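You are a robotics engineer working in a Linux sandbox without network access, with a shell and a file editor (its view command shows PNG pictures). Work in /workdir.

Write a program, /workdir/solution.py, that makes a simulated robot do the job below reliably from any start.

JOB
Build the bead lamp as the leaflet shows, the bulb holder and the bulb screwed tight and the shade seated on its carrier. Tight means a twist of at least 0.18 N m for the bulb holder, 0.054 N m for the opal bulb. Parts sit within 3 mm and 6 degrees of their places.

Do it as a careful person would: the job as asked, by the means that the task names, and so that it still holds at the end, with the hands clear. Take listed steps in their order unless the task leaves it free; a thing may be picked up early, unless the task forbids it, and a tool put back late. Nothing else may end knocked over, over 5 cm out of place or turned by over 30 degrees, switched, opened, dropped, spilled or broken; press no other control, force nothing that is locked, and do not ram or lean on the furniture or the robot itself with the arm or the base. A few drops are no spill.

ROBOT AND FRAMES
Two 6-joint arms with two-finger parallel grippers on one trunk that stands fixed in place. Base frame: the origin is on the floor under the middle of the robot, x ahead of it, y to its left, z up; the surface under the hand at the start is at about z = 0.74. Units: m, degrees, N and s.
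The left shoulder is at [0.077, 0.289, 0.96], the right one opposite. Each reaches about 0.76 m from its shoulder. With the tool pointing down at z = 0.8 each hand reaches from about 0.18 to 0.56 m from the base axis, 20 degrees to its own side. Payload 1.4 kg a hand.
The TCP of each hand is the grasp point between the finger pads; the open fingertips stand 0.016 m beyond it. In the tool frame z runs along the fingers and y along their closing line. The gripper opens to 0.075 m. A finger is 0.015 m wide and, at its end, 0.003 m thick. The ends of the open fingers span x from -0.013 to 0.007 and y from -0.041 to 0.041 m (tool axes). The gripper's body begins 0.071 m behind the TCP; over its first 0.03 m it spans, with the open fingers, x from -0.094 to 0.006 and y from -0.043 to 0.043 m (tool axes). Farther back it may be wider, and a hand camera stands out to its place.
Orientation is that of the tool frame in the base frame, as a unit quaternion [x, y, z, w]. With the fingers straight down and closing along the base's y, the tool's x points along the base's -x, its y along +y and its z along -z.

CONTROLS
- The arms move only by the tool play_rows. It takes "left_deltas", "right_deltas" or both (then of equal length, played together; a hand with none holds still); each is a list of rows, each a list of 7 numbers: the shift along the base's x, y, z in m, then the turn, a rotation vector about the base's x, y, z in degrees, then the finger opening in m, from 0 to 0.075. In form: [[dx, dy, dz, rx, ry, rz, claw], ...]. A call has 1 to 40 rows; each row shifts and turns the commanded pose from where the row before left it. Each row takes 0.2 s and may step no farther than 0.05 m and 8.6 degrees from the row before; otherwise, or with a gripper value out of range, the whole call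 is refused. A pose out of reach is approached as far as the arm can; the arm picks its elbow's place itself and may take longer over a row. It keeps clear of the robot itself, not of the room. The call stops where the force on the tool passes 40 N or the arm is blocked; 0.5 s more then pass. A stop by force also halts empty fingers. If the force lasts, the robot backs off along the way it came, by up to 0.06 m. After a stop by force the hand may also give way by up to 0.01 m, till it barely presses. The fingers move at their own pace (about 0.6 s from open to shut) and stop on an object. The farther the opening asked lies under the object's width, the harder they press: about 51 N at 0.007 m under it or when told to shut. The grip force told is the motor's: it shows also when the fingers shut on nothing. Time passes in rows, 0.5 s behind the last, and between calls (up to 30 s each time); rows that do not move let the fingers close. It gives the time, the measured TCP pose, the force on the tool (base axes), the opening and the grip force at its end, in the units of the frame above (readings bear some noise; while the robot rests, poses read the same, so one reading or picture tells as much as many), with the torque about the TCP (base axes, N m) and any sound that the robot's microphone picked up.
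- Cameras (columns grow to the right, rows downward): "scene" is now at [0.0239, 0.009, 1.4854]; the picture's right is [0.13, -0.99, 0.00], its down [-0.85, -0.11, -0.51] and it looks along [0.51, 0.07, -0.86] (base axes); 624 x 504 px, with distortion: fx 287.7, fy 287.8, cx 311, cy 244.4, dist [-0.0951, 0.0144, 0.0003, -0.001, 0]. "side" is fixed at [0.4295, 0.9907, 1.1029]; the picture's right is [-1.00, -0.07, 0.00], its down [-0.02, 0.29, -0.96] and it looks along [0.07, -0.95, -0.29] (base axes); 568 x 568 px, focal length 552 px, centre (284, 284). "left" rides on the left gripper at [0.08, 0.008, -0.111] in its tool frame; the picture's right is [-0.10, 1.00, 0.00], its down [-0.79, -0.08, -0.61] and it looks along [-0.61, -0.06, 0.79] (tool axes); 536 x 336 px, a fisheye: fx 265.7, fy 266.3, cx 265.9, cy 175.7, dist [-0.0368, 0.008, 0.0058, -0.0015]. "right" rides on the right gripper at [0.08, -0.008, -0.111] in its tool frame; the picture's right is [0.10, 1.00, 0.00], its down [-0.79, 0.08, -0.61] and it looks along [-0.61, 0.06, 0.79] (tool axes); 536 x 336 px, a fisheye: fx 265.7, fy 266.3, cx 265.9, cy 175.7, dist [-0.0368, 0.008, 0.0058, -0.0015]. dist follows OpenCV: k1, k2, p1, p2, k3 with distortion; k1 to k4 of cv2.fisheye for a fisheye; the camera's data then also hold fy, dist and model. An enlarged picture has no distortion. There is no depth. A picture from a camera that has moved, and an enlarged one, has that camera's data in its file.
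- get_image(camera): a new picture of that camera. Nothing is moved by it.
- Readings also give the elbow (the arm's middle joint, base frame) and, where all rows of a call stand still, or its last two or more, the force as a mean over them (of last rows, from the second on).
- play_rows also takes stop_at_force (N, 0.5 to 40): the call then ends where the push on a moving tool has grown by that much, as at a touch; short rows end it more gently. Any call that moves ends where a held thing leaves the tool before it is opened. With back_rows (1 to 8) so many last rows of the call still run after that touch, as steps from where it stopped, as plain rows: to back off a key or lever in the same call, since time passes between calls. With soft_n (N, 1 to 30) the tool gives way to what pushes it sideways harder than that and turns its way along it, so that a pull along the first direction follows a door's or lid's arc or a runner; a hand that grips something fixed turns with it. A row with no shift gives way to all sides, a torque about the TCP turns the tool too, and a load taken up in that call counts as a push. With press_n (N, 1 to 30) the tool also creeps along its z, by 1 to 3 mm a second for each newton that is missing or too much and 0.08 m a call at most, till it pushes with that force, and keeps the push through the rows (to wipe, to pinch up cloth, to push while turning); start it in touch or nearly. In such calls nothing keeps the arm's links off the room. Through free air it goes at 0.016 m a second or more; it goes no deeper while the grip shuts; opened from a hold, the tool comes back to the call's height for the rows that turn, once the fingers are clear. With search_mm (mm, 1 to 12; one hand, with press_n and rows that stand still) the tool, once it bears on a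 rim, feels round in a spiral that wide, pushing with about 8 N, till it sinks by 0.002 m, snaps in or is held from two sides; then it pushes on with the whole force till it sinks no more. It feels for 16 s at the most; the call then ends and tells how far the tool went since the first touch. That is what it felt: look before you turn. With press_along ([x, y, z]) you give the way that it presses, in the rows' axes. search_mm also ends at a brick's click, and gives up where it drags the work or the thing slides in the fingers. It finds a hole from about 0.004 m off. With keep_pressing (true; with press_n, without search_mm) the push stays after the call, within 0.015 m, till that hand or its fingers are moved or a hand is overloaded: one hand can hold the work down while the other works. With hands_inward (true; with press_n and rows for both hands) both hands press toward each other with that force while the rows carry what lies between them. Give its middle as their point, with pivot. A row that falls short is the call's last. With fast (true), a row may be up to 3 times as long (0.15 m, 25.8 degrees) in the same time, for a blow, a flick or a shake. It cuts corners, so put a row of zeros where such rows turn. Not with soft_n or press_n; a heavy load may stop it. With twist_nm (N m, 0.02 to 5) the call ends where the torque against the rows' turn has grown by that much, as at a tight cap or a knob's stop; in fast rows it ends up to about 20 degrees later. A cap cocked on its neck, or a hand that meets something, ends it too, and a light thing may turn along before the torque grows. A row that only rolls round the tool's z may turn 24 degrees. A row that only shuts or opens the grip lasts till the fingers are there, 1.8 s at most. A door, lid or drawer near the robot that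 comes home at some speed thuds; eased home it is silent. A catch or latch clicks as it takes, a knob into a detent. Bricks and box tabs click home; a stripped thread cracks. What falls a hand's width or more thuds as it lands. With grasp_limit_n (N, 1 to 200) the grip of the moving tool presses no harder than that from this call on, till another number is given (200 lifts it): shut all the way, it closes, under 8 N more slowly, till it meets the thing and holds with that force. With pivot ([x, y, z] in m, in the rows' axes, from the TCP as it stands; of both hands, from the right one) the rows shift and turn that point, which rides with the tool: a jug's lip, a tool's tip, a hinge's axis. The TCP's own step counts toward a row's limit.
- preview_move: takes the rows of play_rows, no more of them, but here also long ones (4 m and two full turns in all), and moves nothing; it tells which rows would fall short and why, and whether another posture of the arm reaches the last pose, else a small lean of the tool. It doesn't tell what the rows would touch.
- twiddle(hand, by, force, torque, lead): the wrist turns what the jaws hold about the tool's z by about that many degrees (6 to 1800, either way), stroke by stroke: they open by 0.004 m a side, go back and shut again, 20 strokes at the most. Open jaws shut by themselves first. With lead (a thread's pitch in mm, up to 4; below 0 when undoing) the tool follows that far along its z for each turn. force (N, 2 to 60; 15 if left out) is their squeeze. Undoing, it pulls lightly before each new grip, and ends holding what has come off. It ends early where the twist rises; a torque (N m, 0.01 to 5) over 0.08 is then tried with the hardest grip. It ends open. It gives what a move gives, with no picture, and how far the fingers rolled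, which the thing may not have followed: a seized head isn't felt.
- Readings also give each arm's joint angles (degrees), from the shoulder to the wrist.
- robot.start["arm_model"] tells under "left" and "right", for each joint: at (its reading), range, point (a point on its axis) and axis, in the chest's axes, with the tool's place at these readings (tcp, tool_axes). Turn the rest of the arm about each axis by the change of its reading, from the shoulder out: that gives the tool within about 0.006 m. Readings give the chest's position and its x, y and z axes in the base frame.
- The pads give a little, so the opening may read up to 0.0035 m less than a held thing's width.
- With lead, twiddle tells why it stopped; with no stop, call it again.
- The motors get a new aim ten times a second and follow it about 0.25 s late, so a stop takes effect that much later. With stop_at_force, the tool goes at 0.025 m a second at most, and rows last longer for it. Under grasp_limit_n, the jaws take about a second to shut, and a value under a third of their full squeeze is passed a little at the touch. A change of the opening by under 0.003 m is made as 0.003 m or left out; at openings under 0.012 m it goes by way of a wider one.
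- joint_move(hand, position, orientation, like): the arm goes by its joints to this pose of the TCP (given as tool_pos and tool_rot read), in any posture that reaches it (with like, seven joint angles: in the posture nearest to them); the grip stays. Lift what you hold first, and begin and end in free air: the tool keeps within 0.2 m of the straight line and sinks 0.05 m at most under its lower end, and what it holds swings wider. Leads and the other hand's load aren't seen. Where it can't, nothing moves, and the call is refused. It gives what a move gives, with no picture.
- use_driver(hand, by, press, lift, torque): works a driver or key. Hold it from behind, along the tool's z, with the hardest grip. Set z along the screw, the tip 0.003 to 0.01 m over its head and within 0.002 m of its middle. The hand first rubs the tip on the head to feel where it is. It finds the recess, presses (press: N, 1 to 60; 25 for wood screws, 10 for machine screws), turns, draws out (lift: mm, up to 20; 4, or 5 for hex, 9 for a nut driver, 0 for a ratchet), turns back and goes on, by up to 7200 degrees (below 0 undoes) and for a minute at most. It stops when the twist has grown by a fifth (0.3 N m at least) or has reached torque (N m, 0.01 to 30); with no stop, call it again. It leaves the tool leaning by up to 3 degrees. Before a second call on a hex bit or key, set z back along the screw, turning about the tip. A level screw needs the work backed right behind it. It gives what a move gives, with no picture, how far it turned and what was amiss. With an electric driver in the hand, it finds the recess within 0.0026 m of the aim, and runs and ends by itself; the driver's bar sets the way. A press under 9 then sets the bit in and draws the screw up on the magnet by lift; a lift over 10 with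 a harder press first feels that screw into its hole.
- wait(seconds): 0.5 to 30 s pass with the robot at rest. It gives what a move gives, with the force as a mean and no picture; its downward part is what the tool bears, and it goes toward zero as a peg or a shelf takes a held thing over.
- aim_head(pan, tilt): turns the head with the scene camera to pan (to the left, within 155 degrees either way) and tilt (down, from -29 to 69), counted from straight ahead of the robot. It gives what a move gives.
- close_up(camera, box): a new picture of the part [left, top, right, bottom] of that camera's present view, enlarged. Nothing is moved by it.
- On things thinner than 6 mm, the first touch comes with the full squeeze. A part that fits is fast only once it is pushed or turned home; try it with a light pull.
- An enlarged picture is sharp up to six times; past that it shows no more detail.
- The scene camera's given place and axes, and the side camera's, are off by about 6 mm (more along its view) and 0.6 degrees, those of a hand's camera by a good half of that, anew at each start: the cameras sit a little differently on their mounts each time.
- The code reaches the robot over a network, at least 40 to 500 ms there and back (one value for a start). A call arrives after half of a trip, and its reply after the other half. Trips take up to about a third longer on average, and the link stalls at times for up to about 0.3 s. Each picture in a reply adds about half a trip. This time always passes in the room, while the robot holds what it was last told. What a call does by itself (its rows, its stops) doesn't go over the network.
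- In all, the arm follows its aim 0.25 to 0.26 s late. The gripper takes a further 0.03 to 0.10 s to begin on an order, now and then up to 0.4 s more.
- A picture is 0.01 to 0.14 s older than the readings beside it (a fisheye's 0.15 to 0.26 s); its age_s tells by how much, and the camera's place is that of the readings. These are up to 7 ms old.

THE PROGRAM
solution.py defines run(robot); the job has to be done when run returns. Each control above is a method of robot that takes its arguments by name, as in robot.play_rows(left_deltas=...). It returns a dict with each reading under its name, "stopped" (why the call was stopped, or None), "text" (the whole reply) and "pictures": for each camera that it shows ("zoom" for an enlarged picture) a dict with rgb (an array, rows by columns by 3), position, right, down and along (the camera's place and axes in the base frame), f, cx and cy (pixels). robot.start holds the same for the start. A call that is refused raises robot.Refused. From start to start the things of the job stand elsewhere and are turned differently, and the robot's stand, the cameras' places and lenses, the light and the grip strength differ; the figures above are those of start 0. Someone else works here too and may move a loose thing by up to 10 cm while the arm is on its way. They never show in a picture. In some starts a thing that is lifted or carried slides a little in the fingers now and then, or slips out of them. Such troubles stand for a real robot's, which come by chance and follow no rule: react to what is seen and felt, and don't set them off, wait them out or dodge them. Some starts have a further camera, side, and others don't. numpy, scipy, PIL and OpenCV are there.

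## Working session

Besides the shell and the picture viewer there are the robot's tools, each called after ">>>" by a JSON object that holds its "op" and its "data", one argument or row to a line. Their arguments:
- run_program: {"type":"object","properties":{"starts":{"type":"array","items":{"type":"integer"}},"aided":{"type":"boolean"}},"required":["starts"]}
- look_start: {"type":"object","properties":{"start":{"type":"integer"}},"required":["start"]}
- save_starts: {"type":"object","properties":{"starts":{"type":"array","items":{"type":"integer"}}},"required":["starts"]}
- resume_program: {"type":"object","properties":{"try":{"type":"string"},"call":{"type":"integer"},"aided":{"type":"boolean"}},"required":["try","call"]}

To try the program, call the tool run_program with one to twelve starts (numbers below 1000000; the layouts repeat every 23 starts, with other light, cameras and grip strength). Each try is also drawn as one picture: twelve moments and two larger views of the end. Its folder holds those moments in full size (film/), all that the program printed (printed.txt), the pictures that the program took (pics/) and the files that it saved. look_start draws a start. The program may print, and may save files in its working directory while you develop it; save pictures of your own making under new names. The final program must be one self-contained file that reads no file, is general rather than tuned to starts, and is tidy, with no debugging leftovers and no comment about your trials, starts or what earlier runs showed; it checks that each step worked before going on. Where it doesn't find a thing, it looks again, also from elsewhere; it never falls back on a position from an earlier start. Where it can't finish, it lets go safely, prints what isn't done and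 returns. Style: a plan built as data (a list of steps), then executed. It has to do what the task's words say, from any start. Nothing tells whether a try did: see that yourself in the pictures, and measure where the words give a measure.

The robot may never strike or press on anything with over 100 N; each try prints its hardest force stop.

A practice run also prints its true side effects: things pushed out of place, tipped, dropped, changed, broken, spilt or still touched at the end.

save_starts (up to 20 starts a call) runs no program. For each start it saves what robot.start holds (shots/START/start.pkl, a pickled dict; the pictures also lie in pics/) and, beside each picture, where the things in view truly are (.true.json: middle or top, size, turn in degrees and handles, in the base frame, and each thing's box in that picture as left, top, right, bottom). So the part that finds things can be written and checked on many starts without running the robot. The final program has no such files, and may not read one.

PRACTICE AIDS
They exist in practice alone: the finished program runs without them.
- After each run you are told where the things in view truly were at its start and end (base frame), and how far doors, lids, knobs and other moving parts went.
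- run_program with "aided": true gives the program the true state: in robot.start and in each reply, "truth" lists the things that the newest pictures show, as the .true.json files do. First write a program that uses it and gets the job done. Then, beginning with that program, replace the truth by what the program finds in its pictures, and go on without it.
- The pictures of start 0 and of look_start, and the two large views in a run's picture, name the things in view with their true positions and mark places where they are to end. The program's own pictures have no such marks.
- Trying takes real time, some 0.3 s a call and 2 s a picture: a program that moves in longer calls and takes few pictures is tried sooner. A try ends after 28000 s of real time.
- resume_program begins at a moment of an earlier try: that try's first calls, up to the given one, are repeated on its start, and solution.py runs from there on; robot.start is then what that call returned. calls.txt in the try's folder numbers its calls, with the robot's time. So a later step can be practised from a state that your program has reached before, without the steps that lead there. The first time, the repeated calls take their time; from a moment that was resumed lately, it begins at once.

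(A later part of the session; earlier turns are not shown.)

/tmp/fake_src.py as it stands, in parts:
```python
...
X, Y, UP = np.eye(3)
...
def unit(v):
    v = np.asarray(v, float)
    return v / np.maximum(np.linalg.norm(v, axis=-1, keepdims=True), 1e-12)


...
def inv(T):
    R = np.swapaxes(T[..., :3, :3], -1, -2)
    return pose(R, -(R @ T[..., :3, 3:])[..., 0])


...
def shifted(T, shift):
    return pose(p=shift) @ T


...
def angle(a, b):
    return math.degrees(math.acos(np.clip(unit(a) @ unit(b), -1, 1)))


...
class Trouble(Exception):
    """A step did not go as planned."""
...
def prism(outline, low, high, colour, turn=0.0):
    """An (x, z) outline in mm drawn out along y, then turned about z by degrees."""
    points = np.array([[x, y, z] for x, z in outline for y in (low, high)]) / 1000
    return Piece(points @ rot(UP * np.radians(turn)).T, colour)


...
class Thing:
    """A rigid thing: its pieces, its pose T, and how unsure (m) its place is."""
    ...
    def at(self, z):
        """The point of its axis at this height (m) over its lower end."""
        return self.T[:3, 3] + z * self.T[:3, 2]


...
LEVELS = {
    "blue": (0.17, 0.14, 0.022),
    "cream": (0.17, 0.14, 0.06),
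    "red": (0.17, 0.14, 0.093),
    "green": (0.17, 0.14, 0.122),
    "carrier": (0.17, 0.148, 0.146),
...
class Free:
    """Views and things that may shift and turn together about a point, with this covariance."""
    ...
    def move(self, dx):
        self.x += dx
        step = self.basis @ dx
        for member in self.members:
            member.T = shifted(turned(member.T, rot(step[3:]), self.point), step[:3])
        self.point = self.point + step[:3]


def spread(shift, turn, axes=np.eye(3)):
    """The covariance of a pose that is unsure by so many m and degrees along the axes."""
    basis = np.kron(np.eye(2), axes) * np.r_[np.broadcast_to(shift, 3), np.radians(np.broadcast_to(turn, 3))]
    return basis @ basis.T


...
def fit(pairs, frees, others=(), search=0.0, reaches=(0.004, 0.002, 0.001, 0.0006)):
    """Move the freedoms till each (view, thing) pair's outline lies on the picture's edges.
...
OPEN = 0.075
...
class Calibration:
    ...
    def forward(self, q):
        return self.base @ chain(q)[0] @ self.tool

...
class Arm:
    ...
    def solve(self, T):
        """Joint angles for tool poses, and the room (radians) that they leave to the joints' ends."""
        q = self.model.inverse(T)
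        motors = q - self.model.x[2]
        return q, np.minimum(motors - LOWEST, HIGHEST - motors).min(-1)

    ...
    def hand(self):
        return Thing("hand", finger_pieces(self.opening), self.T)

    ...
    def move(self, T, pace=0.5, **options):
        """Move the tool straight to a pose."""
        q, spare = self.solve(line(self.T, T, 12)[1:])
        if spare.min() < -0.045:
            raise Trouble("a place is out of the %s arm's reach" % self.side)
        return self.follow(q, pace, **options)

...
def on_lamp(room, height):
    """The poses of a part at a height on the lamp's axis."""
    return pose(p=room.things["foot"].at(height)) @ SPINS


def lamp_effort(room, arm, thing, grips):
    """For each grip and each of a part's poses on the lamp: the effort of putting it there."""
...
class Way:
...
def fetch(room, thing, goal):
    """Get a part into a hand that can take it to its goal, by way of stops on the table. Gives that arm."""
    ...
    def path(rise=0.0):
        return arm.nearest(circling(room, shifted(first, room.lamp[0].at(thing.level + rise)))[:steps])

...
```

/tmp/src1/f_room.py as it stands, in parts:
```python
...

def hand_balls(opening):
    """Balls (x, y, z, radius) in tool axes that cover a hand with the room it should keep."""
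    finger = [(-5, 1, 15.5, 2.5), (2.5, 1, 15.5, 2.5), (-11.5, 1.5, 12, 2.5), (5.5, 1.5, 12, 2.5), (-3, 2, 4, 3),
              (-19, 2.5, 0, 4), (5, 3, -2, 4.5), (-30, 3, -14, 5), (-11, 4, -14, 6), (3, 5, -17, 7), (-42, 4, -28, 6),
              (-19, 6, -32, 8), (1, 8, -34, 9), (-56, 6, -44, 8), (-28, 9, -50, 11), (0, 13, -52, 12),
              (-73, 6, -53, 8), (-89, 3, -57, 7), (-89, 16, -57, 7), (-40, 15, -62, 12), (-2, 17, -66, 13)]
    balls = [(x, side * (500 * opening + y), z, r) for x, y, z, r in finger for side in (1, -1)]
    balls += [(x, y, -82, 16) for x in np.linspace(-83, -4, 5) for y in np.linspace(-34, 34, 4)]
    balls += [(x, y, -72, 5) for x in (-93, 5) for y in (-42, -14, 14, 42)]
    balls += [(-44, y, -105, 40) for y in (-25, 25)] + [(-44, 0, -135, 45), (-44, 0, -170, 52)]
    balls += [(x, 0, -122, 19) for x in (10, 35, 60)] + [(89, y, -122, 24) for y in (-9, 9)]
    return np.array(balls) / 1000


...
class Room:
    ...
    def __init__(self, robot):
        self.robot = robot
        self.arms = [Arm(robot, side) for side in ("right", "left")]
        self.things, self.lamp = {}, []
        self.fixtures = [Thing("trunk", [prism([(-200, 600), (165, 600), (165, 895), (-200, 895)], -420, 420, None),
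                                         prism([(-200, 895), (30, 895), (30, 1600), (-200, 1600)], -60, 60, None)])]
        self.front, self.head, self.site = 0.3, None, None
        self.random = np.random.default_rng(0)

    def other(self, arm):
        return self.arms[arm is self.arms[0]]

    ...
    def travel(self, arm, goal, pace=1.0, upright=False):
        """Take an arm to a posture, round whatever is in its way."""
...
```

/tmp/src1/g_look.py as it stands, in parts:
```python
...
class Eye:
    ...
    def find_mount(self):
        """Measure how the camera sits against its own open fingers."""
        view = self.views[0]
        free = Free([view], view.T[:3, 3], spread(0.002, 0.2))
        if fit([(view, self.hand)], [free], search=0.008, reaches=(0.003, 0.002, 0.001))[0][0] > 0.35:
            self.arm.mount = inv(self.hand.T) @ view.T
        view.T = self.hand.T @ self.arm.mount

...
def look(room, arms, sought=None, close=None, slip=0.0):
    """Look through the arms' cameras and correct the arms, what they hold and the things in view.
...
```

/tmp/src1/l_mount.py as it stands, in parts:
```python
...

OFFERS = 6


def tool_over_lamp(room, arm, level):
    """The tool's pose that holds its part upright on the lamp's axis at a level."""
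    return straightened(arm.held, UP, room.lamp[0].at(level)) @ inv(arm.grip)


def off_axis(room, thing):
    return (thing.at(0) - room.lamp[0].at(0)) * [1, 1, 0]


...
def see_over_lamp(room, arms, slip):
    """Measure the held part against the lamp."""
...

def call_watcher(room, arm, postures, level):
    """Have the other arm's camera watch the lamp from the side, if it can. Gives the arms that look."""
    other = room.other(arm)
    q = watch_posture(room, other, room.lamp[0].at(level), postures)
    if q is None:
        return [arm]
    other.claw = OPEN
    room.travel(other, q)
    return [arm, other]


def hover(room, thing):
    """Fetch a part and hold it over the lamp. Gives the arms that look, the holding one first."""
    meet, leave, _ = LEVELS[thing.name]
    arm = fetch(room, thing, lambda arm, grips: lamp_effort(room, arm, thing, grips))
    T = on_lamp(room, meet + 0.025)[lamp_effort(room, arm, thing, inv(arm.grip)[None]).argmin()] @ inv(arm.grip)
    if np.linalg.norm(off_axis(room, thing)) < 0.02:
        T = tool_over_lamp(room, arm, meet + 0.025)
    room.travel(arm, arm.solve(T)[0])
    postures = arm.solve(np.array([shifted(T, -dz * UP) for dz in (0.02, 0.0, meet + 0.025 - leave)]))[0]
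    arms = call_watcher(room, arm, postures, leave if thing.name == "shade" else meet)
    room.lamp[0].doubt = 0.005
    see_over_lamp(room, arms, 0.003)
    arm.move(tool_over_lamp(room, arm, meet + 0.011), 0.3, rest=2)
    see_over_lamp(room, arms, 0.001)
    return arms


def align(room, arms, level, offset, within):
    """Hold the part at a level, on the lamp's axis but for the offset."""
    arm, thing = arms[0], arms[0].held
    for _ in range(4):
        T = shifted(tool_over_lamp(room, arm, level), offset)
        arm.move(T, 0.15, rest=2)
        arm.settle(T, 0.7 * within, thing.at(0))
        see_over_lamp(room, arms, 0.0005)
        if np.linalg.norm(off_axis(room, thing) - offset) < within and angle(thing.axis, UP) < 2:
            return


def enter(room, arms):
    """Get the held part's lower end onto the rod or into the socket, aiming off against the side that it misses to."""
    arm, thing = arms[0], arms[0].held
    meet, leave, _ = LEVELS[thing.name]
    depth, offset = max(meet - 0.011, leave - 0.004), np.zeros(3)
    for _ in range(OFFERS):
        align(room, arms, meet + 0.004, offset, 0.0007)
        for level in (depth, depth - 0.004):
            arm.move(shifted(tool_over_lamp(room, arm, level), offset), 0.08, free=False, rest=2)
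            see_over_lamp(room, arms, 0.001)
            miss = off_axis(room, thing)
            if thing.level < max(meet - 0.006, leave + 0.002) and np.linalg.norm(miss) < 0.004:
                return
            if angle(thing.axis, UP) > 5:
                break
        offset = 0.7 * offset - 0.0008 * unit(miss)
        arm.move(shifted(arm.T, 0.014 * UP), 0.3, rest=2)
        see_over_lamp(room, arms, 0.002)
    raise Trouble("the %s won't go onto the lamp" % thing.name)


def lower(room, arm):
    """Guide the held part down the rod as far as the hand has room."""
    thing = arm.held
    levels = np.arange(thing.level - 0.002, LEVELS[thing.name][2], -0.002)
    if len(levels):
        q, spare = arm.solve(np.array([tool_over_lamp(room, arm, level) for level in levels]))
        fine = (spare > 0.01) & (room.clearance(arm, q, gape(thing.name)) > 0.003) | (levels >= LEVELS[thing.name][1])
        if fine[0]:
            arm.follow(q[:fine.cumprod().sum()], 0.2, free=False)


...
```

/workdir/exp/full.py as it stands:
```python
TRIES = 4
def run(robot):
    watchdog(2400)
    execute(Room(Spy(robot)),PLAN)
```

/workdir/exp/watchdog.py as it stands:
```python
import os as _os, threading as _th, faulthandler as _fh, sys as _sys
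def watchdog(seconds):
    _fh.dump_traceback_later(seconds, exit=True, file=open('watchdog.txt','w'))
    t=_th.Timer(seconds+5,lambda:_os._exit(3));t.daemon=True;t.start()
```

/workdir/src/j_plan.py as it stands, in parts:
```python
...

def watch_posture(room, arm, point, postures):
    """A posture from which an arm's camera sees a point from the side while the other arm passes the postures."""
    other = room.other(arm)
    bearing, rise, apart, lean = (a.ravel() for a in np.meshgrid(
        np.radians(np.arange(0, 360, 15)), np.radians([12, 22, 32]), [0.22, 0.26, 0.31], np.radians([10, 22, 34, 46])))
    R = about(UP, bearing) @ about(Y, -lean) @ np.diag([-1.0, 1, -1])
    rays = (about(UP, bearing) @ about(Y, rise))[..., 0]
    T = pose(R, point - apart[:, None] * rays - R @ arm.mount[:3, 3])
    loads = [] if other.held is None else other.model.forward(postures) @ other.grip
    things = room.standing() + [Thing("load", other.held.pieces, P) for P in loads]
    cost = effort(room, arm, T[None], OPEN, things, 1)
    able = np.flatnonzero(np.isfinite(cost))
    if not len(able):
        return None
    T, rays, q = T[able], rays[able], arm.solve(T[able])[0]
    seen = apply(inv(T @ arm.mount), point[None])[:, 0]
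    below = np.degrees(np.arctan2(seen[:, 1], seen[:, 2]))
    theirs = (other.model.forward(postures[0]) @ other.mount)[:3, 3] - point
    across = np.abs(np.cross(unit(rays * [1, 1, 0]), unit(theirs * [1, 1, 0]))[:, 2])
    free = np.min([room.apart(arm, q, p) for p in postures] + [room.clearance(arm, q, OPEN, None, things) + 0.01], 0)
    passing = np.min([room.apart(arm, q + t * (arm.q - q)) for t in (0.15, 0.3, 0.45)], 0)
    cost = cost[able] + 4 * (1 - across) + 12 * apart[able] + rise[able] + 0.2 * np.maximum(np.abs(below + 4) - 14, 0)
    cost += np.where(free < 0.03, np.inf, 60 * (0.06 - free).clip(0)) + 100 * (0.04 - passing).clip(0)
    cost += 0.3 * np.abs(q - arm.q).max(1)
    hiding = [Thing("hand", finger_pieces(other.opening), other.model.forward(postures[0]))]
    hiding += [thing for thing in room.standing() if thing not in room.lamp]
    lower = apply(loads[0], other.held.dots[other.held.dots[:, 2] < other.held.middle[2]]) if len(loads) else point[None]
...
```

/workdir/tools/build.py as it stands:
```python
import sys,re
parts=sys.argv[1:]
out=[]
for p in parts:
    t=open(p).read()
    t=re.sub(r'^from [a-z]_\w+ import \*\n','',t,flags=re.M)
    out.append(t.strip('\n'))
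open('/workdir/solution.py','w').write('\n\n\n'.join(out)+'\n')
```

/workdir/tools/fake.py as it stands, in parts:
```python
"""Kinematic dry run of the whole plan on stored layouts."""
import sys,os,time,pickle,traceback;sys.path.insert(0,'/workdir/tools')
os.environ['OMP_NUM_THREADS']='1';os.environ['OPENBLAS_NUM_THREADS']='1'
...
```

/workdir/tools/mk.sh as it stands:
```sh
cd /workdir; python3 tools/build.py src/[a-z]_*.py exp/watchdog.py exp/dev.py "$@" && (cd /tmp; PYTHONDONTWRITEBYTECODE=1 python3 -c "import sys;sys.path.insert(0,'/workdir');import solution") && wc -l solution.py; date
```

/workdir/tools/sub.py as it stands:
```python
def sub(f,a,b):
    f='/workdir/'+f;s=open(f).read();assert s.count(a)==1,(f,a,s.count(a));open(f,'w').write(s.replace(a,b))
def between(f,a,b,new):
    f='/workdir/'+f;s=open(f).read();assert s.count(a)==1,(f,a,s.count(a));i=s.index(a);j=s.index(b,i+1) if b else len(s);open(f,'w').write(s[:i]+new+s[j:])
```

```bash
cd /workdir; cat src/h_scene.py; sed -n 1,173p src/c_shapes.py
```

```text
from g_look import *


def scene_view(robot):
    """One sharp picture of the table, put together from enlarged parts of the head camera's view."""
    whole = View(robot.get_image(camera="scene")["pictures"]["scene"])
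    region = np.array([[x, y, z] for x in (0.14, 0.84) for y in (-0.6, 0.72) for z in (TABLE, TABLE + 0.13)])
    uv = whole.project(region)
    size = [whole.width, whole.height]
    low, high = np.clip(uv.min(0), 0, size), np.clip(uv.max(0), 0, size)
    counts = np.ceil((high - low) / np.multiply(size, 0.36)).astype(int)
    zooms = []
    for cell in itertools.product(*map(range, counts)):
        box = np.r_[low + (high - low) * cell / counts - 6, low + (high - low) * np.add(cell, 1) / counts + 6]
        zooms.append(zoom_of(robot, whole, np.clip(box, 0, size + size)))
    focal = 850.0
    corners = np.array([(np.array([[0, 0], [z.width, z.height]]) - z.centre) / z.f for z in zooms]) * focal
    centre = -corners[:, 0].min(0)
    shape = tuple(int(v) for v in corners[:, 1].max(0) + centre)
    total, weight = np.zeros(shape[::-1] + (3,), np.float32), np.full(shape[::-1], 1e-6, np.float32)
    for zoom in zooms:
        k = focal / zoom.f
        M = np.c_[k * np.eye(2), centre - k * zoom.centre]
        ramps = [np.minimum(np.arange(n), np.arange(n)[::-1]).clip(0, 20) for n in (zoom.height, zoom.width)]
        share = cv2.warpAffine(np.outer(*ramps).astype(np.float32), M, shape)
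        gain = np.exp(-zoom.table @ np.linalg.inv(TONES)).astype(np.float32)
        total += cv2.warpAffine((zoom.rgb + np.float32(12)) * gain, M, shape) * share[..., None]
        weight += share
    R = whole.T[:3, :3]
    return View(dict(rgb=np.clip(total / weight[..., None] - 12, 0, 255), position=whole.T[:3, 3], right=R[:, 0],
                     down=R[:, 1], along=R[:, 2], f=focal, cx=centre[0] + 0.5, cy=centre[1] + 0.5))


GRID = np.stack(np.meshgrid(np.arange(0.12, 0.96, 0.002), np.arange(-0.6, 0.76, 0.002), indexing="ij"), -1)
# How a thing is spotted: a colour, the height on its axis and the radius (m) of a patch
# of that colour, and the tilts (degrees) at which the thing can rest on the table.
PATCHES = {
    "foot": ("foot", 0.0185, 0.06, [0]),
    "shade": ("rope", 0.03, 0.06, [0, 111.3]),
    "blue": ("blue", 0.019, 0.027, [0, 90]),
    "red": ("red", 0.0145, 0.021, [0, 90]),
    "green": ("green", 0.012, 0.018, [0, 90]),
    "block": ("walnut", 0.016, 0.028, [0]),
    "bulb": ("opal", GLOBE, 0.02, [71, 102]),
    "cream": ("cream", 0.0165, 0.024, [0, 90]),
    "holder": ("black", 0.0275, 0.012, [90, 0, 180]),
    "carrier": ("brass", 0.008, 0.013, [0]),
}


def top_view(view, height):
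    """The tones that a view shows on a level plane so far over the table, and where it shows any."""
    P = apply(inv(view.T), np.dstack([GRID, np.full(GRID.shape[:2], TABLE + height)]))
    uv = view.pixels(P)
    return view.tones(sample(view.image, uv)), view.inside(uv, 2) & (P[..., 2] > 0.04)


def find_front(view):
    """The x of the table's front edge."""
    tones, _ = top_view(view, 0.0)
    wood = (np.abs(tones) < [0.6, 0.1, 0.12]).all(2)[:, np.abs(GRID[0, :, 1] - 0.05) < 0.4].mean(1)
    steps = np.cumsum(np.where(GRID[:, 0, 0] < 0.4, wood - 0.4, 0))
    return GRID[steps.argmin(), 0, 0] + 0.012


def find_leaflet(view):
    """The room that the standing leaflet takes up, as a thing."""
    tones, _ = top_view(view, 0.0)
    paper = (ndimage.uniform_filter(tones[..., 1] + tones[..., 2], 3) < -0.2) & (tones[..., 0] > -0.2)
    paper = ndimage.uniform_filter(paper.astype(float), 5) > 0.4
    paper = ndimage.binary_opening(ndimage.binary_fill_holes(paper & (GRID[..., 0] > 0.35)), np.ones((9, 9)))
    labels, count = ndimage.label(paper)
    sizes = ndimage.sum(paper, labels, range(1, count + 1))
    if count == 0 or sizes.max() < 3000:
        return []
    points = GRID[labels == 1 + sizes.argmax()]
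    ways = about(UP, np.radians(np.arange(-40, 41)))[:, :2, :2]
    depths = np.einsum("pi,wi->wp", points, ways[:, :, 0])
    way = ways[np.argmin(np.percentile(depths, 12, axis=1) - np.percentile(depths, 1, axis=1))]
    local = points @ way
    front = np.percentile(local[:, 0], 1) - 0.008
    low, high = np.percentile(local[local[:, 0] < front + 0.035, 1], [0.5, 99.5])
    piece = prism([(0, 0), (180, 0), (90, 280), (40, 280)], 1000 * low - 10, 1000 * high + 10, None)
    R = np.eye(3)
    R[:2, :2] = way
    return [Thing("leaflet", [piece], pose(R, R[:, 0] * front + TABLE * UP))]


def rests(name, tilt, step=6):
    """Poses of a thing that rests at a tilt with its patch over the origin, one for each heading."""
    R = about(Y, math.radians(tilt))
    lowest = min((piece.points @ R[2]).min() for piece in SHAPES[name])
    T = pose(R, [-R[0, 2] * PATCHES[name][1], 0, TABLE - lowest])
    span = 90 if name in ("carrier", "block") else 1 if tilt % 180 == 0 else 360
    return pose(about(UP, np.radians(np.arange(0, span, step)))) @ T


def patches(room, view, hiding, colour, level, radius):
    """The likeliest places on the table under a round patch of colour at a level."""
    tones, shown = top_view(view, level - TABLE)
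    reach = int(radius / 0.002 * 1.7)
    x, y = np.mgrid[-reach:reach + 1, -reach:reach + 1] * 0.002 / radius
    apart, sector = np.hypot(x, y), np.round(np.arctan2(y, x) * 2 / np.pi) % 4
    parts = [apart < 0.9] + [(apart > 1.25) & (apart < 1.7) & (sector == k) for k in range(4)]
    inner, *outer = (np.float32(part / part.sum()) for part in parts)
    contrast = np.array([cv2.filter2D(tones, -1, inner - part) for part in outer])
    contrast = contrast[..., 0].clip(0) if colour in ("cream", "opal") else np.linalg.norm(contrast, axis=3)
    contrast = np.sort(contrast, 0)[:2].mean(0)
    score = cv2.filter2D(likeness(tones, colour), -1, inner) * contrast / (contrast + 0.3)
    score *= shown & (GRID[..., 0] > room.front - 0.01) & (GRID[..., 0] < 0.86)
    peaks = np.flatnonzero((score == ndimage.maximum_filter(score, reach)) & (score > 0.08))
    places = GRID.reshape(-1, 2)[peaks[np.argsort(-score.flat[peaks])]]
    points = np.c_[places, np.full(len(places), level)]
    for thing in hiding:
        points = points[~thing.hides(view.T[:3, 3], points, 0.015 if thing.name == "hand" else -0.001)]
    return points[:5] * [1, 1, 0]


def possible(thing, poses, others):
    """Those of the poses in which a thing is not inside another, and leans on one if its tilt needs that."""
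    points = apply(poses, thing.dots).reshape(-1, 3)
    free = np.min([np.full(len(points), 0.06)] + [t.distance(points) for t in others], 0).reshape(len(poses), -1)
    leans = (poses[:, 2, 2] < 0) & (thing.name == "bulb")
    return poses[(free.min(1) > -0.008) & (~leans | (free[:, thing.dots[:, 2] < 0.017].min(1) < 0.004))]


def refine(view, thing, hiding, search, within=0.001):
    """Fit a thing on the table to a view whose place is known. Gives the share met and the points' number."""
    view = view.cut(apply(thing.T, thing.dots), 60)
    return fit([(view, thing)], [resting([thing], search)], hiding, search, (0.005, 0.004, 2 * within))[0]


def find(room, view, name, pieces=None, within=0.001):
    """Search a view for a thing that stands or lies on the table. Gives it, or None."""
    thing, best, best_share = Thing(name, pieces or SHAPES[name]), None, 0.55
    others = list(room.things.values())
    hiding = others + room.fixtures[1:] + [arm.hand for arm in room.arms]
    colour, height, radius, tilts = PATCHES[name]
    rested = np.vstack([rests(name, tilt, 6 if name in ("bulb", "carrier") else 12) for tilt in tilts])
    search = 0.008 + 0.3 * radius
    places = patches(room, view, hiding, colour, apply(rested[0], height * UP)[2], radius)
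    if name == "cream":
        places = np.vstack([patches(room, view, hiding, "hole", TABLE + 0.0315, 0.0055), places])
    for place in places:
        poses, results = possible(thing, shifted(rested, place), others), []
        if not len(poses):
            continue
        for thing.T in [poses[0], *ranked([view], thing, poses, hiding, search)[:3]]:
            usual = abs(thing.T[2, 2] - rested[0, 2, 2]) < 0.1
            share, count = refine(view, thing, hiding, search, within)
            results.append(((share - 0.5 + 0.08 * usual) * count if count else -np.inf, share, thing.T))
        _, share, T = max(results, key=lambda result: result[0])
        if share > best_share:
            best, best_share = Thing(name, thing.pieces, T), share + 0.1
        if share > 0.75:
            break
    return best


def first_survey(room, view):
    """Find the table's edge and the leaflet, and correct the head camera's place by the large things' sizes."""
    room.front = find_front(view)
    room.fixtures += find_leaflet(view)
    found = [find(room, view, name, within=0.003) for name in ("foot", "shade", "block", "carrier")]
    found = [thing for thing in found if thing is not None]
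    for _ in range(2 if found else 0):
        frees = [Free([view], view.T[:3, 3], spread(0.007, 0.6))] + [resting([thing], 0.05) for thing in found]
        fit([(view, thing) for thing in found], frees, found, reaches=(0.005, 0.003, 0.002))
    room.head = view.T


def take_stock(room, view):
    """Check in a view that the things are where they were, and search it for those that are not."""
    loose = [thing for thing in room.standing() if thing not in room.lamp]
    everything = list(room.things.values()) + [part for arm in room.arms for part in (arm.hand, arm.links)]
    for thing in loose:
        T = thing.T
        share, count = refine(view, thing, everything, 0.004)
        if count and share < (0.75 if thing.name == "bulb" else 0.6):
            del room.things[thing.name]
        elif np.linalg.norm(thing.T[:3, 3] - T[:3, 3]) < 0.003 + thing.doubt:
            thing.T = T
    if room.lamp:
        foot = room.lamp[0]
        solid = [thing for thing in room.lamp if thing.name != "carrier"]
        lamp = Thing("foot", [piece.moved(inv(foot.T) @ t.T) for t in solid for piece in t.pieces], foot.T)
        if refine(view, lamp, [t for t in everything if t not in solid and t.name in room.things], 0.008)[0] < 0.5:
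            members = {thing.name: room.things.pop(thing.name) for thing in room.lamp}
            lamp = find(room, view, "foot", lamp.pieces) or foot
            room.things.update(members)
        shift = (lamp.T[:3, 3] - foot.T[:3, 3]) * [1, 1, 0]
        if np.linalg.norm(shift) > 0.004:
            for thing in room.lamp:
                thing.T, foot.doubt = shifted(thing.T, shift), 0.003
    find_missing(room, view)


def find_missing(room, view):
    for name in PATCHES:
        if name not in room.things:
            thing = find(room, view, name)
            if thing is not None:
                room.things[name] = thing


def survey(room):
    """Take the empty hands out of the head camera's view and find all things that it shows."""
    for arm in room.arms:
        if arm.held is None:
            room.park(arm)
    if room.head is None:
        room.robot.aim_head(pan=5, tilt=60)
    view = scene_view(room.robot)
    view.table = table_tone(view, room, room.standing())
    if room.head is None:
        first_survey(room, view)
    view.T = room.head
    take_stock(room, view)
    return view


def begin(room):
    """Find all things, and measure by them how the arms truly stood at the start."""
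    eyes = [Eye(room, arm) for arm in room.arms]
    for eye in eyes:
        eye.find_mount()
        eye.arm.follow(np.linspace(eye.arm.q, np.r_[eye.arm.q[0], READY[1:]], 8)[1:])
    survey(room)
    match(room, eyes)
    for eye in eyes:
        eye.learn()
from b_view import *


class Piece:
    """A convex piece of a thing, or (with facing) a flat mark on one such as a hole."""

    def __init__(self, points, colour, coarse=None, facing=None):
        self.points, self.colour, self.facing = np.asarray(points, float), colour, facing
        self.middle = (self.points.min(0) + self.points.max(0)) / 2
        self.radius = np.linalg.norm(self.points - self.middle, axis=1).max()
        if facing is None:
            self.hull = ConvexHull(self.points if coarse is None else coarse)
            self.planes = np.unique(self.hull.equations.round(5), axis=0)

    def moved(self, T):
        coarse = apply(T, self.hull.points) if self.facing is None else None
        return Piece(apply(T, self.points), self.colour, coarse, None if self.facing is None else T[:3, :3] @ self.facing)

    def dots(self):
        """Points spread evenly over its surface."""
        corners = self.hull.points[self.hull.simplices]
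        dense = np.vstack([(corners * t + np.roll(corners, 1, 1) * (1 - t)).reshape(-1, 3) for t in np.arange(8) / 8])
        apart, chosen = np.linalg.norm(dense - self.middle, axis=1) + 1, []
        while apart.max() > max(0.008, 0.2 * self.radius):
            chosen.append(dense[apart.argmax()])
            apart = np.minimum(apart, np.linalg.norm(dense - chosen[-1], axis=1))
        return np.array(chosen)

    def hides(self, eye, points, margin):
        """Which of the points this piece, grown by margin, hides from the eye."""
        n, d = self.planes[:, :3], self.planes[:, 3] - margin
        rays = points - eye
        speed = rays @ n.T
        t = -(n @ eye + d) / np.where(np.abs(speed) < 1e-12, 1e-12, speed)
        enter = np.where(speed < 0, t, 0.0).max(1)
        leave = np.where(speed >= 0, t, 1.0).min(1)
        return enter < np.minimum(leave, 1.0)


def rings(profile, count):
    a = np.arange(count) * 2 * np.pi / count
    return np.array([[r * c, r * s, z] for r, z in profile
                     for c, s in zip(np.cos(a), np.sin(a))]) / 1000


def lathe(profile, colour):
    """A turned piece from (radius, height) pairs in mm."""
    few = list(profile[::max(1, len(profile) // 7)]) + [profile[-1]]
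    return Piece(rings(profile, 72), colour, rings(few, 16))


def disc(radius, z, colour, facing=1):
    return Piece(rings([(radius, z)], 72), colour, facing=np.array([0.0, 0.0, facing]))


def prism(outline, low, high, colour, turn=0.0):
    """An (x, z) outline in mm drawn out along y, then turned about z by degrees."""
    points = np.array([[x, y, z] for x, z in outline for y in (low, high)]) / 1000
    return Piece(points @ rot(UP * np.radians(turn)).T, colour)


def oval(radius, half, z, power, count=33):
    a = np.linspace(-np.pi / 2, np.pi / 2, count)
    r, h = np.abs(np.cos(a)), np.abs(np.sin(a))
    s = (r ** power + h ** power) ** (-1 / power)
    return list(zip(np.maximum(radius * r * s, 0.01), z + half * np.sin(a) * s))


class Thing:
    """A rigid thing: its pieces, its pose T, and how unsure (m) its place is."""

    def __init__(self, name, pieces, T=None):
        self.name, self.pieces, self.doubt, self.tight = name, pieces, 0.003, False
        self.T = np.eye(4) if T is None else T.copy()
        corners = np.vstack([p.points for p in pieces])
        self.middle = (corners.min(0) + corners.max(0)) / 2
        self.radius = np.linalg.norm(corners - self.middle, axis=1).max()

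    @cached_property
    def dots(self):
        return np.vstack([piece.dots() for piece in self.pieces if piece.facing is None])

    def distance(self, points, far=0.06):
        """How far the points lie outside it, up to far."""
        local = apply(inv(self.T), points)
        result = np.full(len(local), far)
        for piece in self.pieces:
            if piece.facing is None:
                near = ((local - piece.middle) ** 2).sum(1) < (piece.radius + far) ** 2
                if near.any():
                    outside = (local[near] @ piece.planes[:, :3].T + piece.planes[:, 3]).max(1)
                    result[near] = np.minimum(result[near], outside)
        return result

    def hides(self, eye, points, margin):
        eye, points = (apply(inv(self.T), p) for p in (eye, points))
        return np.any([piece.hides(eye, points, margin) for piece in self.pieces if piece.facing is None], 0)

    @property
    def centre(self):
        return apply(self.T, self.middle)

    @property
    def axis(self):
        return self.T[:3, 2]

    @property
    def level(self):
        return self.T[2, 3] - TABLE

    def at(self, z):
        """The point of its axis at this height (m) over its lower end."""
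        return self.T[:3, 3] + z * self.T[:3, 2]


def straightened(thing, axis, point):
    """A thing's pose with its lower end at the point and its axis turned, the least it can, to this one."""
    return pose(turn_onto(thing.axis, axis) @ thing.T[:3, :3], point)


def grounded(thing, T):
    """A thing's pose T, raised or lowered till it touches the table."""
    return shifted(T, (TABLE - min(apply(T, piece.points)[:, 2].min() for piece in thing.pieces)) * UP)


def bead(colour, radius, height):
    t = np.sin(np.linspace(-np.pi / 2, np.pi / 2, 29))
    taper = 0.14 * t * t + 0.25 * (1 - np.sqrt(1 - np.abs(t) ** 4.7))
    r = (radius - 0.12) * (1 - taper * (height / radius / 1.28) ** 2.5)
    return [lathe(list(zip(r, height / 2 * (1 + t))), colour),
            disc(5.9, height - 0.4, "hole"), disc(5.9, 0.4, "hole", -1)]


def carrier():
    pieces = [lathe([(13, 0), (13, 14.4), (12.3, 15.1)], "brass"), disc(5.3, 14.9, "hole")]
    for turn in (0, 90, 180, 270):
        pieces += [prism([(10, 0), (82.8, 0), (82.8, 2.6), (10, 2.6)], -3.9, 3.9, "brass", turn),
                   prism([(79.8, 2.6), (82.8, 0), (87, 12.6), (84, 13.1)], -3.9, 3.9, "brass", turn)]
    return pieces


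BEADS = ("blue", "cream", "red", "green")
GLOBE = 0.0475
# Each part stands on its z = 0, with z along its axis.
SHAPES = {
    "foot": [lathe([(64.8, 0), (65.8, 1), (65.8, 17), (64.3, 18.5), (8, 22)], "foot"),
             lathe([(4.85, 22), (4.85, 169), (3.9, 170)], "brass")],
    "blue": bead("blue", 29, 38),
    "cream": bead("cream", 26, 33),
    "red": bead("red", 23, 29),
    "green": bead("green", 20, 24),
    "carrier": carrier(),
    "holder": [lathe([(10.3, 0), (13.3, 5.9), (13.3, 12.2)], "brass"), lathe([(13.1, 12.2), (13.1, 42)], "black"),
               disc(5.3, 0.9, "hole", -1), disc(7.25, 40.3, "hole")],
    "bulb": [lathe(oval(22.4, 22.4, 1000 * GLOBE, 2), "glass"), lathe([(7, 16.8), (8.9, 19.8), (12.4, 31)], "glass"),
             lathe([(3.5, 0), (6.7, 3), (6.7, 16.8)], "steel")],
    "shade": [lathe([(77.1, 0), (78.2, 2), (26.6, 116.4)], "rope"),
              lathe([(24, 116.4), (26.7, 130), (24.7, 132)], "rope"), disc(22.6, 132, "hole")],
    "block": [prism([(-30, 0), (30, 0), (30, 22), (-30, 22)], -30, 30, "walnut"), disc(7.5, 22, "hole")],
}
# Heights (m) of a part's lower end over the table: where it meets the lamp,
# the highest at which it may be let go, and where it ends up.
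LEVELS = {
    "blue": (0.17, 0.14, 0.022),
    "cream": (0.17, 0.14, 0.06),
    "red": (0.17, 0.14, 0.093),
    "green": (0.17, 0.14, 0.122),
    "carrier": (0.17, 0.148, 0.146),
    "holder": (0.17, 0.166, 0.162),
    "bulb": (0.204, 0.195, 0.187),
    "shade": (0.257, 0.1486, 0.1486),
}
SCREWED = ("holder", "bulb")
```

```bash
cd /workdir; cat > /tmp/edit1.py <<'EOF'
import sys;sys.path.insert(0,'/workdir/tools')
from sub import *
sub('src/g_look.py','''        free = Free([view], view.T[:3, 3], spread(0.002, 0.2))
        if fit([(view, self.hand)], [free], search=0.008, reaches=(0.003, 0.002, 0.001))[0][0] > 0.35:
            self.arm.mount = inv(self.hand.T) @ view.T
''','''        free = Free([view], view.T[:3, 3], spread(0.003, 0.2))
        pairs = [(view, Thing("finger", self.hand.pieces[k:k + 3], self.hand.T)) for k in (2, 5)]
        if min(share for share, _ in fit(pairs, [free], search=0.012, reaches=(0.003, 0.002, 0.001))) > 0.5:
            self.arm.mount = inv(self.hand.T) @ view.T
''')
sub('src/f_room.py','''        self.fixtures = [Thing("trunk", [prism([(-200, 600), (165, 600), (165, 895), (-200, 895)], -420, 420, None),
                                         prism([(-200, 895), (30, 895), (30, 1600), (-200, 1600)], -60, 60, None)])]
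''','''        self.fixtures = [trunk()]
''')
sub('src/f_room.py','''def hand_balls(opening):''','''def trunk():
    """The robot's platform, neck and shoulders: boxes (x from, x to, y, half width, z from, z to) in mm."""
    boxes = [(-200, 165, 0, 420, 600, 895), (-200, 30, 0, 60, 895, 1600),
             (5, 107, -289, 52, 895, 1010), (5, 107, 289, 52, 895, 1010)]
    return Thing("trunk", [prism([(a, low), (b, low), (b, high), (a, high)], y - half, y + half, None)
                           for a, b, y, half, low, high in boxes])


def hand_balls(opening):''')
sub('src/j_plan.py','''def watch_posture(room, arm, point, postures):
    """A posture from which an arm's camera sees a point from the side while the other arm passes the postures."""
''','''def watch_posture(room, arm, point, postures, crossed=None):
    """A posture from which an arm's camera sees a point from the side while the other arm passes the postures.

    It looks across the sight of a camera at the place crossed, or else of the other arm's."""
''')
sub('src/j_plan.py','''    theirs = (other.model.forward(postures[0]) @ other.mount)[:3, 3] - point
''','''    theirs = ((other.model.forward(postures[0]) @ other.mount)[:3, 3] if crossed is None else crossed) - point
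''')
between('src/l_mount.py','def call_watcher(','def hover(','''def call_watcher(room, arm, T, crossed=None):
    """Have the other arm's camera watch from the side, if it can, how a part is lowered from the tool's pose T.

    Gives the arms that look."""
    other, (meet, leave, _) = room.other(arm), LEVELS[arm.held.name]
    postures = arm.solve(np.array([shifted(T, -dz * UP) for dz in (0.02, 0.0, meet + HOVER - leave)]))[0]
    q = watch_posture(room, other, room.lamp[0].at(leave if arm.held.name == "shade" else meet), postures, crossed)
    if q is None:
        return [arm]
    other.claw = OPEN
    room.travel(other, q)
    return [arm, other]


''')
between('src/l_mount.py','def hover(','def align(','''def hover(room, thing):
    """Fetch a part and hold it over the lamp. Gives the arms that look, the holding one first."""
    meet = LEVELS[thing.name][0]
    arm = fetch(room, thing, lambda arm, grips: lamp_effort(room, arm, thing, grips))
    T = on_lamp(room, meet + HOVER)[lamp_effort(room, arm, thing, inv(arm.grip)[None]).argmin()] @ inv(arm.grip)
    if np.linalg.norm(off_axis(room, thing)) < 0.02:
        T = tool_over_lamp(room, arm, meet + HOVER)
    room.travel(arm, arm.solve(T)[0])
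    arms = call_watcher(room, arm, T)
    room.lamp[0].doubt = 0.005
    see_over_lamp(room, arms, 0.003)
    arm.move(tool_over_lamp(room, arm, meet + 0.011), 0.3, rest=2)
    see_over_lamp(room, arms, 0.001)
    return arms


''')
sub('src/l_mount.py','OFFERS = 6\n','OFFERS, HOVER = 6, 0.025\n')
between('src/l_mount.py','def enter(','def lower(','''def enter(room, arms):
    """Get the held part's lower end onto the rod or into the socket.

    After a miss it aims off against the side that it missed to; after two it is watched from elsewhere."""
    arm, thing = arms[0], arms[0].held
    meet, leave, _ = LEVELS[thing.name]
    depth, offset = max(meet - 0.011, leave - 0.004), np.zeros(3)
    for offer in range(1, OFFERS + 1):
        align(room, arms, meet + 0.004, offset, 0.0007)
        for level in (depth, depth - 0.004):
            arm.move(shifted(tool_over_lamp(room, arm, level), offset), 0.08, free=False, rest=2)
            see_over_lamp(room, arms, 0.001)
            miss = off_axis(room, thing)
            if thing.level < max(meet - 0.006, leave + 0.002) and np.linalg.norm(miss) < 0.004:
                return
            if angle(thing.axis, UP) > 5:
                break
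        offset = 0.7 * offset - 0.0008 * unit(miss)
        arm.move(shifted(arm.T, 0.014 * UP), 0.3, rest=2)
        if offer in (2, 4) and len(arms) > 1:
            call_watcher(room, arm, tool_over_lamp(room, arm, meet + HOVER), (arms[1].T @ arms[1].mount)[:3, 3])
            offset /= 2
        see_over_lamp(room, arms, 0.002)
    raise Trouble("the %s won't go onto the lamp" % thing.name)


''')
EOF
python3 /tmp/edit1.py; cat tools/offers.py; python3 tools/offers.py 032 | tail -30
(timeout 560 python3 tools/fake.py 0 1 2 3 4 5 6 7 8 9 10 11 > /tmp/f1.txt 2>&1 &) ; timeout 560 python3 tools/fake.py 12 13 14 15 16 17 18 19 20 21 22 > /tmp/f2.txt 2>&1; sleep 15; cat /tmp/f1.txt /tmp/f2.txt
```

```text
import re,glob,sys,collections
for name in 'blu cre red gre car hol bul'.split():
  out=[]
  for f in sorted(g for a in sys.argv[1:] for g in glob.glob('/workdir/runs/%s_*/log.txt'%a)):
    seq=None
    for l in open(f):
        if l.startswith('>> enter'): seq=[]
        elif seq is not None:
            if l.startswith('>> align'): seq.append('|')
            elif l.startswith('look') and '| ' in l:
                m=re.search(r'\| (\w+) off \[(.*?), (.*?)\] lev (\S+) tilt (\S+)',l);seq.append((m[1],float(m[4]),float(m[5])))
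            elif l.startswith(('>>','TROUBLE')):
                S=[s for s in seq if s!='|']
                if S and S[0][0]==name:
                    meet=204 if name=='bul' else 170
                    out.append(f.split('/')[-2][9:]+':'+''.join('|' if s=='|' else '.' if s[1]>meet+1 else ' %.0f'%s[1]+('/%.0f'%s[2] if s[2]>4 else '') for s in seq))
                seq=None
  print(name,' ; '.join(out))
blu 65:|.. 161 ; 66:|. 160 ; 72:|. 162 ; 73:|.. 161 ; 74:|. 162 ; 75:|.. 159 ; 76:|.... 161 ; 77:|. 160 ; 78:|. 159 ; 79:|. 170 170.|. 171 170.|. 170 170.|. 170 170.|.. 170 170.|. 170 170. ; 79:|. 169 169.|. 159 ; 80:|. 163 ; 82:|. 160
cre 65:|. 159 ; 66:|. 160 ; 72:|... 160 ; 73:|. 157 ; 74:|. 157 ; 75:|.. 168 168.|. 161 ; 76:|.... 160 ; 77:|... 161 ; 78:|.. 167 157 ; 79:|. 160 ; 80:|. 157 ; 82:|. 158
red 65:|. 160 ; 66:|. 160 ; 72:|.. 161 ; 73:|.. 171 171.|. 171 171.|. 171 171.|. 169 169.|. 171 171.|. 171 171. ; 73:|. 163 ; 74:|. 159 ; 75:|. 160 ; 76:|. 168 167.|.. 161 ; 77:|. 161 ; 78:|. 158 ; 79:|.... 161 ; 80:|. 162 ; 82:|. 165 160
gre 65:|. 161 ; 66:|. 167 156 ; 72:|. 158 ; 73:|.. 168 162 ; 74:|. 158 ; 75:|. 158 ; 76:|. 157 ; 77:|. 158 ; 78:|. 160 ; 79:|. 161 ; 80:|. 159 ; 82:|. 167 157
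car 65:|.... 161 ; 66:|. 160 ; 72:|. 160 ; 73:|. 161 ; 74:|. 160 ; 75:|... 160 ; 76:|.. 161 ; 77:|. 161 ; 78:|.. 160 ; 79:|. 162 ; 80:|... 170 170.|. 157 ; 82:|.. 161
hol 65:|.. 168 168 ; 66:|. 168 168.|.. 166 ; 72:|. 167 ; 73:|. 166 ; 74:|. 165 ; 75:|. 166 ; 76:|. 168 ; 77:|. 169 166 ; 78:|. 166 ; 79:|.. 168 168 ; 80:|. 168 ; 82:|. 166
bul 65:|.... 201 201.|.. 196 ; 66:|. 195 ; 72:|.. 200 200.|.... 196 ; 73:|. 201 200.|.. 197 ; 74:|. 200 196 ; 75:|. 203 202.|. 200 196 ; 76:|.... 200 196 ; 77:|. 204 203.|.. 204 203.|... 203 204/5.| 205. 203 203.|.. 203 203.|. 204 203. ; 77:|.... 204 204.|. 203 203.|. 198 ; 78:|. 195 ; 79:| 205... 200 195 ; 80:|.. 201 200.|.. 196 ; 82:|. 200 197
0 shaR20 fooL39 [ 0.32 -0.1 ] bluR27>27_54 creR24>24_20 redL38>38_1 greL24>23_0 carL20>20_1 holL15>74 [R240/2] bulR33 bulL22>47 [R234/0] shaR41>42 | 872s 269c 139p cpu14
1 fooR21 [ 0.29 -0.1 ] bluL21>20_60 creL29>29_19 redR20>20_1 greR15>15_0 carL20>20_0 holL27>62 [R240/2] bulL53>49 [R234/0] shaR45>44 | 820s 250c 129p cpu10
2 holR9 fooL41 [ 0.38 -0.11] bluR30>30_54 creL30>30_18 redL36>36_1 greR24>24_0 carL29>29_0 holR14>74 [R234/0] RAKE shaR62 [ 0.7  -0.28] bulR49 bulR5>66 [R234/2] shaR50>50 | 904s 284c 145p cpu15
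3 fooL24 [ 0.28 -0.01] bluL15>15_62 creL18>18_24 redR27>26_1 greL23>24_0 carL20>21_0 holL38>50 [R234/0] bulR13 bulR28>41 [R234/2] shaR44>44 | 858s 259c 134p cpu12
4 shaR23 fooL47 [ 0.39 -0.13] bluR24>24_58 creL35>36_12 redL36>36_1 greR33>33_0 carL33>32_0 holL42>48 [R240/2] bulR40 bulL13>56 [R228/2] shaR41>41 | 866s 273c 139p cpu12
5 fooL24 [0.34 0.13] bluL24>24_58 creL12>11_24 redL18>18_1 greL33>33_0 carL23>24_0 holR2>87 [L240/2] bulR19>51 [L234/0] shaR56>57 | 801s 247c 129p cpu6
6 fooL30 [ 0.3  -0.11] bluR42>41_42 creL24>23_20 redL29>30_1 greR21>21_0 carL23>23_0 holL35 holL5>84 [R240/0] bulR28>43 [R240/0] shaR45>45 | 839s 258c 134p cpu10
7 fooL42 [0.39 0.05] bluL20>21_60 creL26>27_18 redL27>27_1 greL17>18_0 carL26>26_0 holR20>69 [L234/2] RAKE shaR68 [ 0.71 -0.25] RAKE shaR53 [ 0.57 -0.33] bulR25>44 [L150/17] shaL44>45 | 879s 278c 144p cpu8
8 fooL33 [0.38 0.03] bluL23>23_58 creL27>27_18 redL18>18_1 greR21>21_0 carL24>24_1 RAKE shaR45 shaL42 [ 0.56 -0.31] holR47>41 [L228/2] bulR52>23 [L150/17] shaL44>45 | 908s 279c 143p cpu10
9 fooL27 [0.34 0.07] bluL15>15_62 creL29>30_18 redR29>30_1 greL18>18_1 carL23>24_0 holR29 holR21>69 [L240/0] bulL51 bulL17>53 [L228/2] shaL50>50 | 862s 271c 139p cpu14
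10 fooL24 [ 0.28 -0.03] bluL12>11_62 creL29>30_18 redR24>24_1 greL30>30_0 carL15>15_0 holL17 holL29>59 [R240/0] bulR16>54 [R228/2] shaR42>42 | 833s 259c 134p cpu12
12 fooL30 [ 0.33 -0.05] bluL21>21_61 creL21>21_22 redL36>35_1 greR27>27_0 carL33>32_0 holL48>42 [R234/0] bulL51 bulL1>68 [R234/2] shaR45>44 | 827s 259c 134p cpu14
13 bulR11 fooL33 [ 0.38 -0.11] bluL45>44_38 creR33>33_14 redL30>30_1 RAKE shaR65 [0.54 0.05] greL36>36_1 carL29>30_0 holL5>84 [R234/0] bulR22>49 [R186/5] shaR57>57 | 883s 273c 141p cpu9
14 fooL24 [0.34 0.1 ] bluL12>11_62 creL23>23_20 redL15>15_1 greL42>41_0 carL20>21_0 holR48>42 [L246/5] bulL46>28 [L234/2] shaL50>50 | 804s 248c 129p cpu7
15 [ 0.3  -0.12] bluL24>23_57 creL24>23_20 redL33>32_1 greR30>29_0 carL20>21_1 holL38 holL8>80 [R246/2] bulR35>38 [R234/0] shaR44>45 | 794s 246c 129p cpu9
16 holR14 fooL33 [ 0.34 -0.09] bluR27>27_54 creR14>15_24 redL24>24_1 greR20>21_0 carL26>26_0 holR24 holL35>53 [R240/2] bulL53>49 [R234/2] shaR41>41 | 888s 274c 139p cpu15
17 [ 0.29 -0.12] bluR18>18_62 creR21>21_22 redR29>30_1 greR20>20_0 carL24>23_1 holL0>89 [R240/0] bulR46>28 [R240/0] shaR41>42 | 766s 234c 124p cpu9
18 bluL6 fooL24 [0.33 0.09] bluL11>11_62 creL26>27_18 redL12>11_1 greR23>24_0 carL17>17_0 holR38>50 [L240/0] bulL52 bulR25>44 [L234/2] shaR50>51 | 873s 271c 139p cpu13
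19 holR3 fooL27 [0.3  0.02] bluR23>24_58 creL8>9_24 redL14>15_1 greL23>24_0 carL14>15_0 holR30>60 [R234/0] bulR15>84 [L234/2] shaL45>45 | 841s 259c 134p cpu10
20 bulR16 fooL27 [ 0.29 -0.12] bluR17>17_63 creL32>32_15 redL33>33_1 greL33>33_0 carL29>29_0 holR24>66 [R240/0] bulR35>38 [R240/0] shaR41>42 | 833s 257c 134p cpu9
21 fooL18 [0.28 0.15] bluL15>15_62 creL2>3_28 redL21>20_1 greL18>17_0 carL14>15_0 RAKE shaR45 [ 0.59 -0.11] holR27 holR36>53 [L240/0] bulR16>53 [L240/0] shaR53>54 | 878s 271c 140p cpu12
22 redL9 fooL27 [0.33 0.06] bluL15>15_62 creL38>38_8 redL15>15_1 greL20>21_0 carL14>14_0 holR14>74 [L234/0] bulL46>28 [L234/2] shaR50>51 | 821s 256c 134p cpu9
```

```bash
cd /workdir; tail -1 /tmp/f1.txt; sed -i 's/^TRIES = 4$//' exp/full.py; cat exp/full.py; sh tools/mk.sh exp/full.py
```

```text
11 fooL30 [ 0.29 -0.13] bluR14>15_62 creL23>23_20 redL21>20_0 greL21>20_1 carL24>24_0 holR30>60 [R246/2] bulR40 bulL26>46 [R246/2] shaR38>38 | 848s 257c 134p cpu9

def run(robot):
    watchdog(2400)
    execute(Room(Spy(robot)),PLAN)
2477 solution.py
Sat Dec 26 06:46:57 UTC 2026
```

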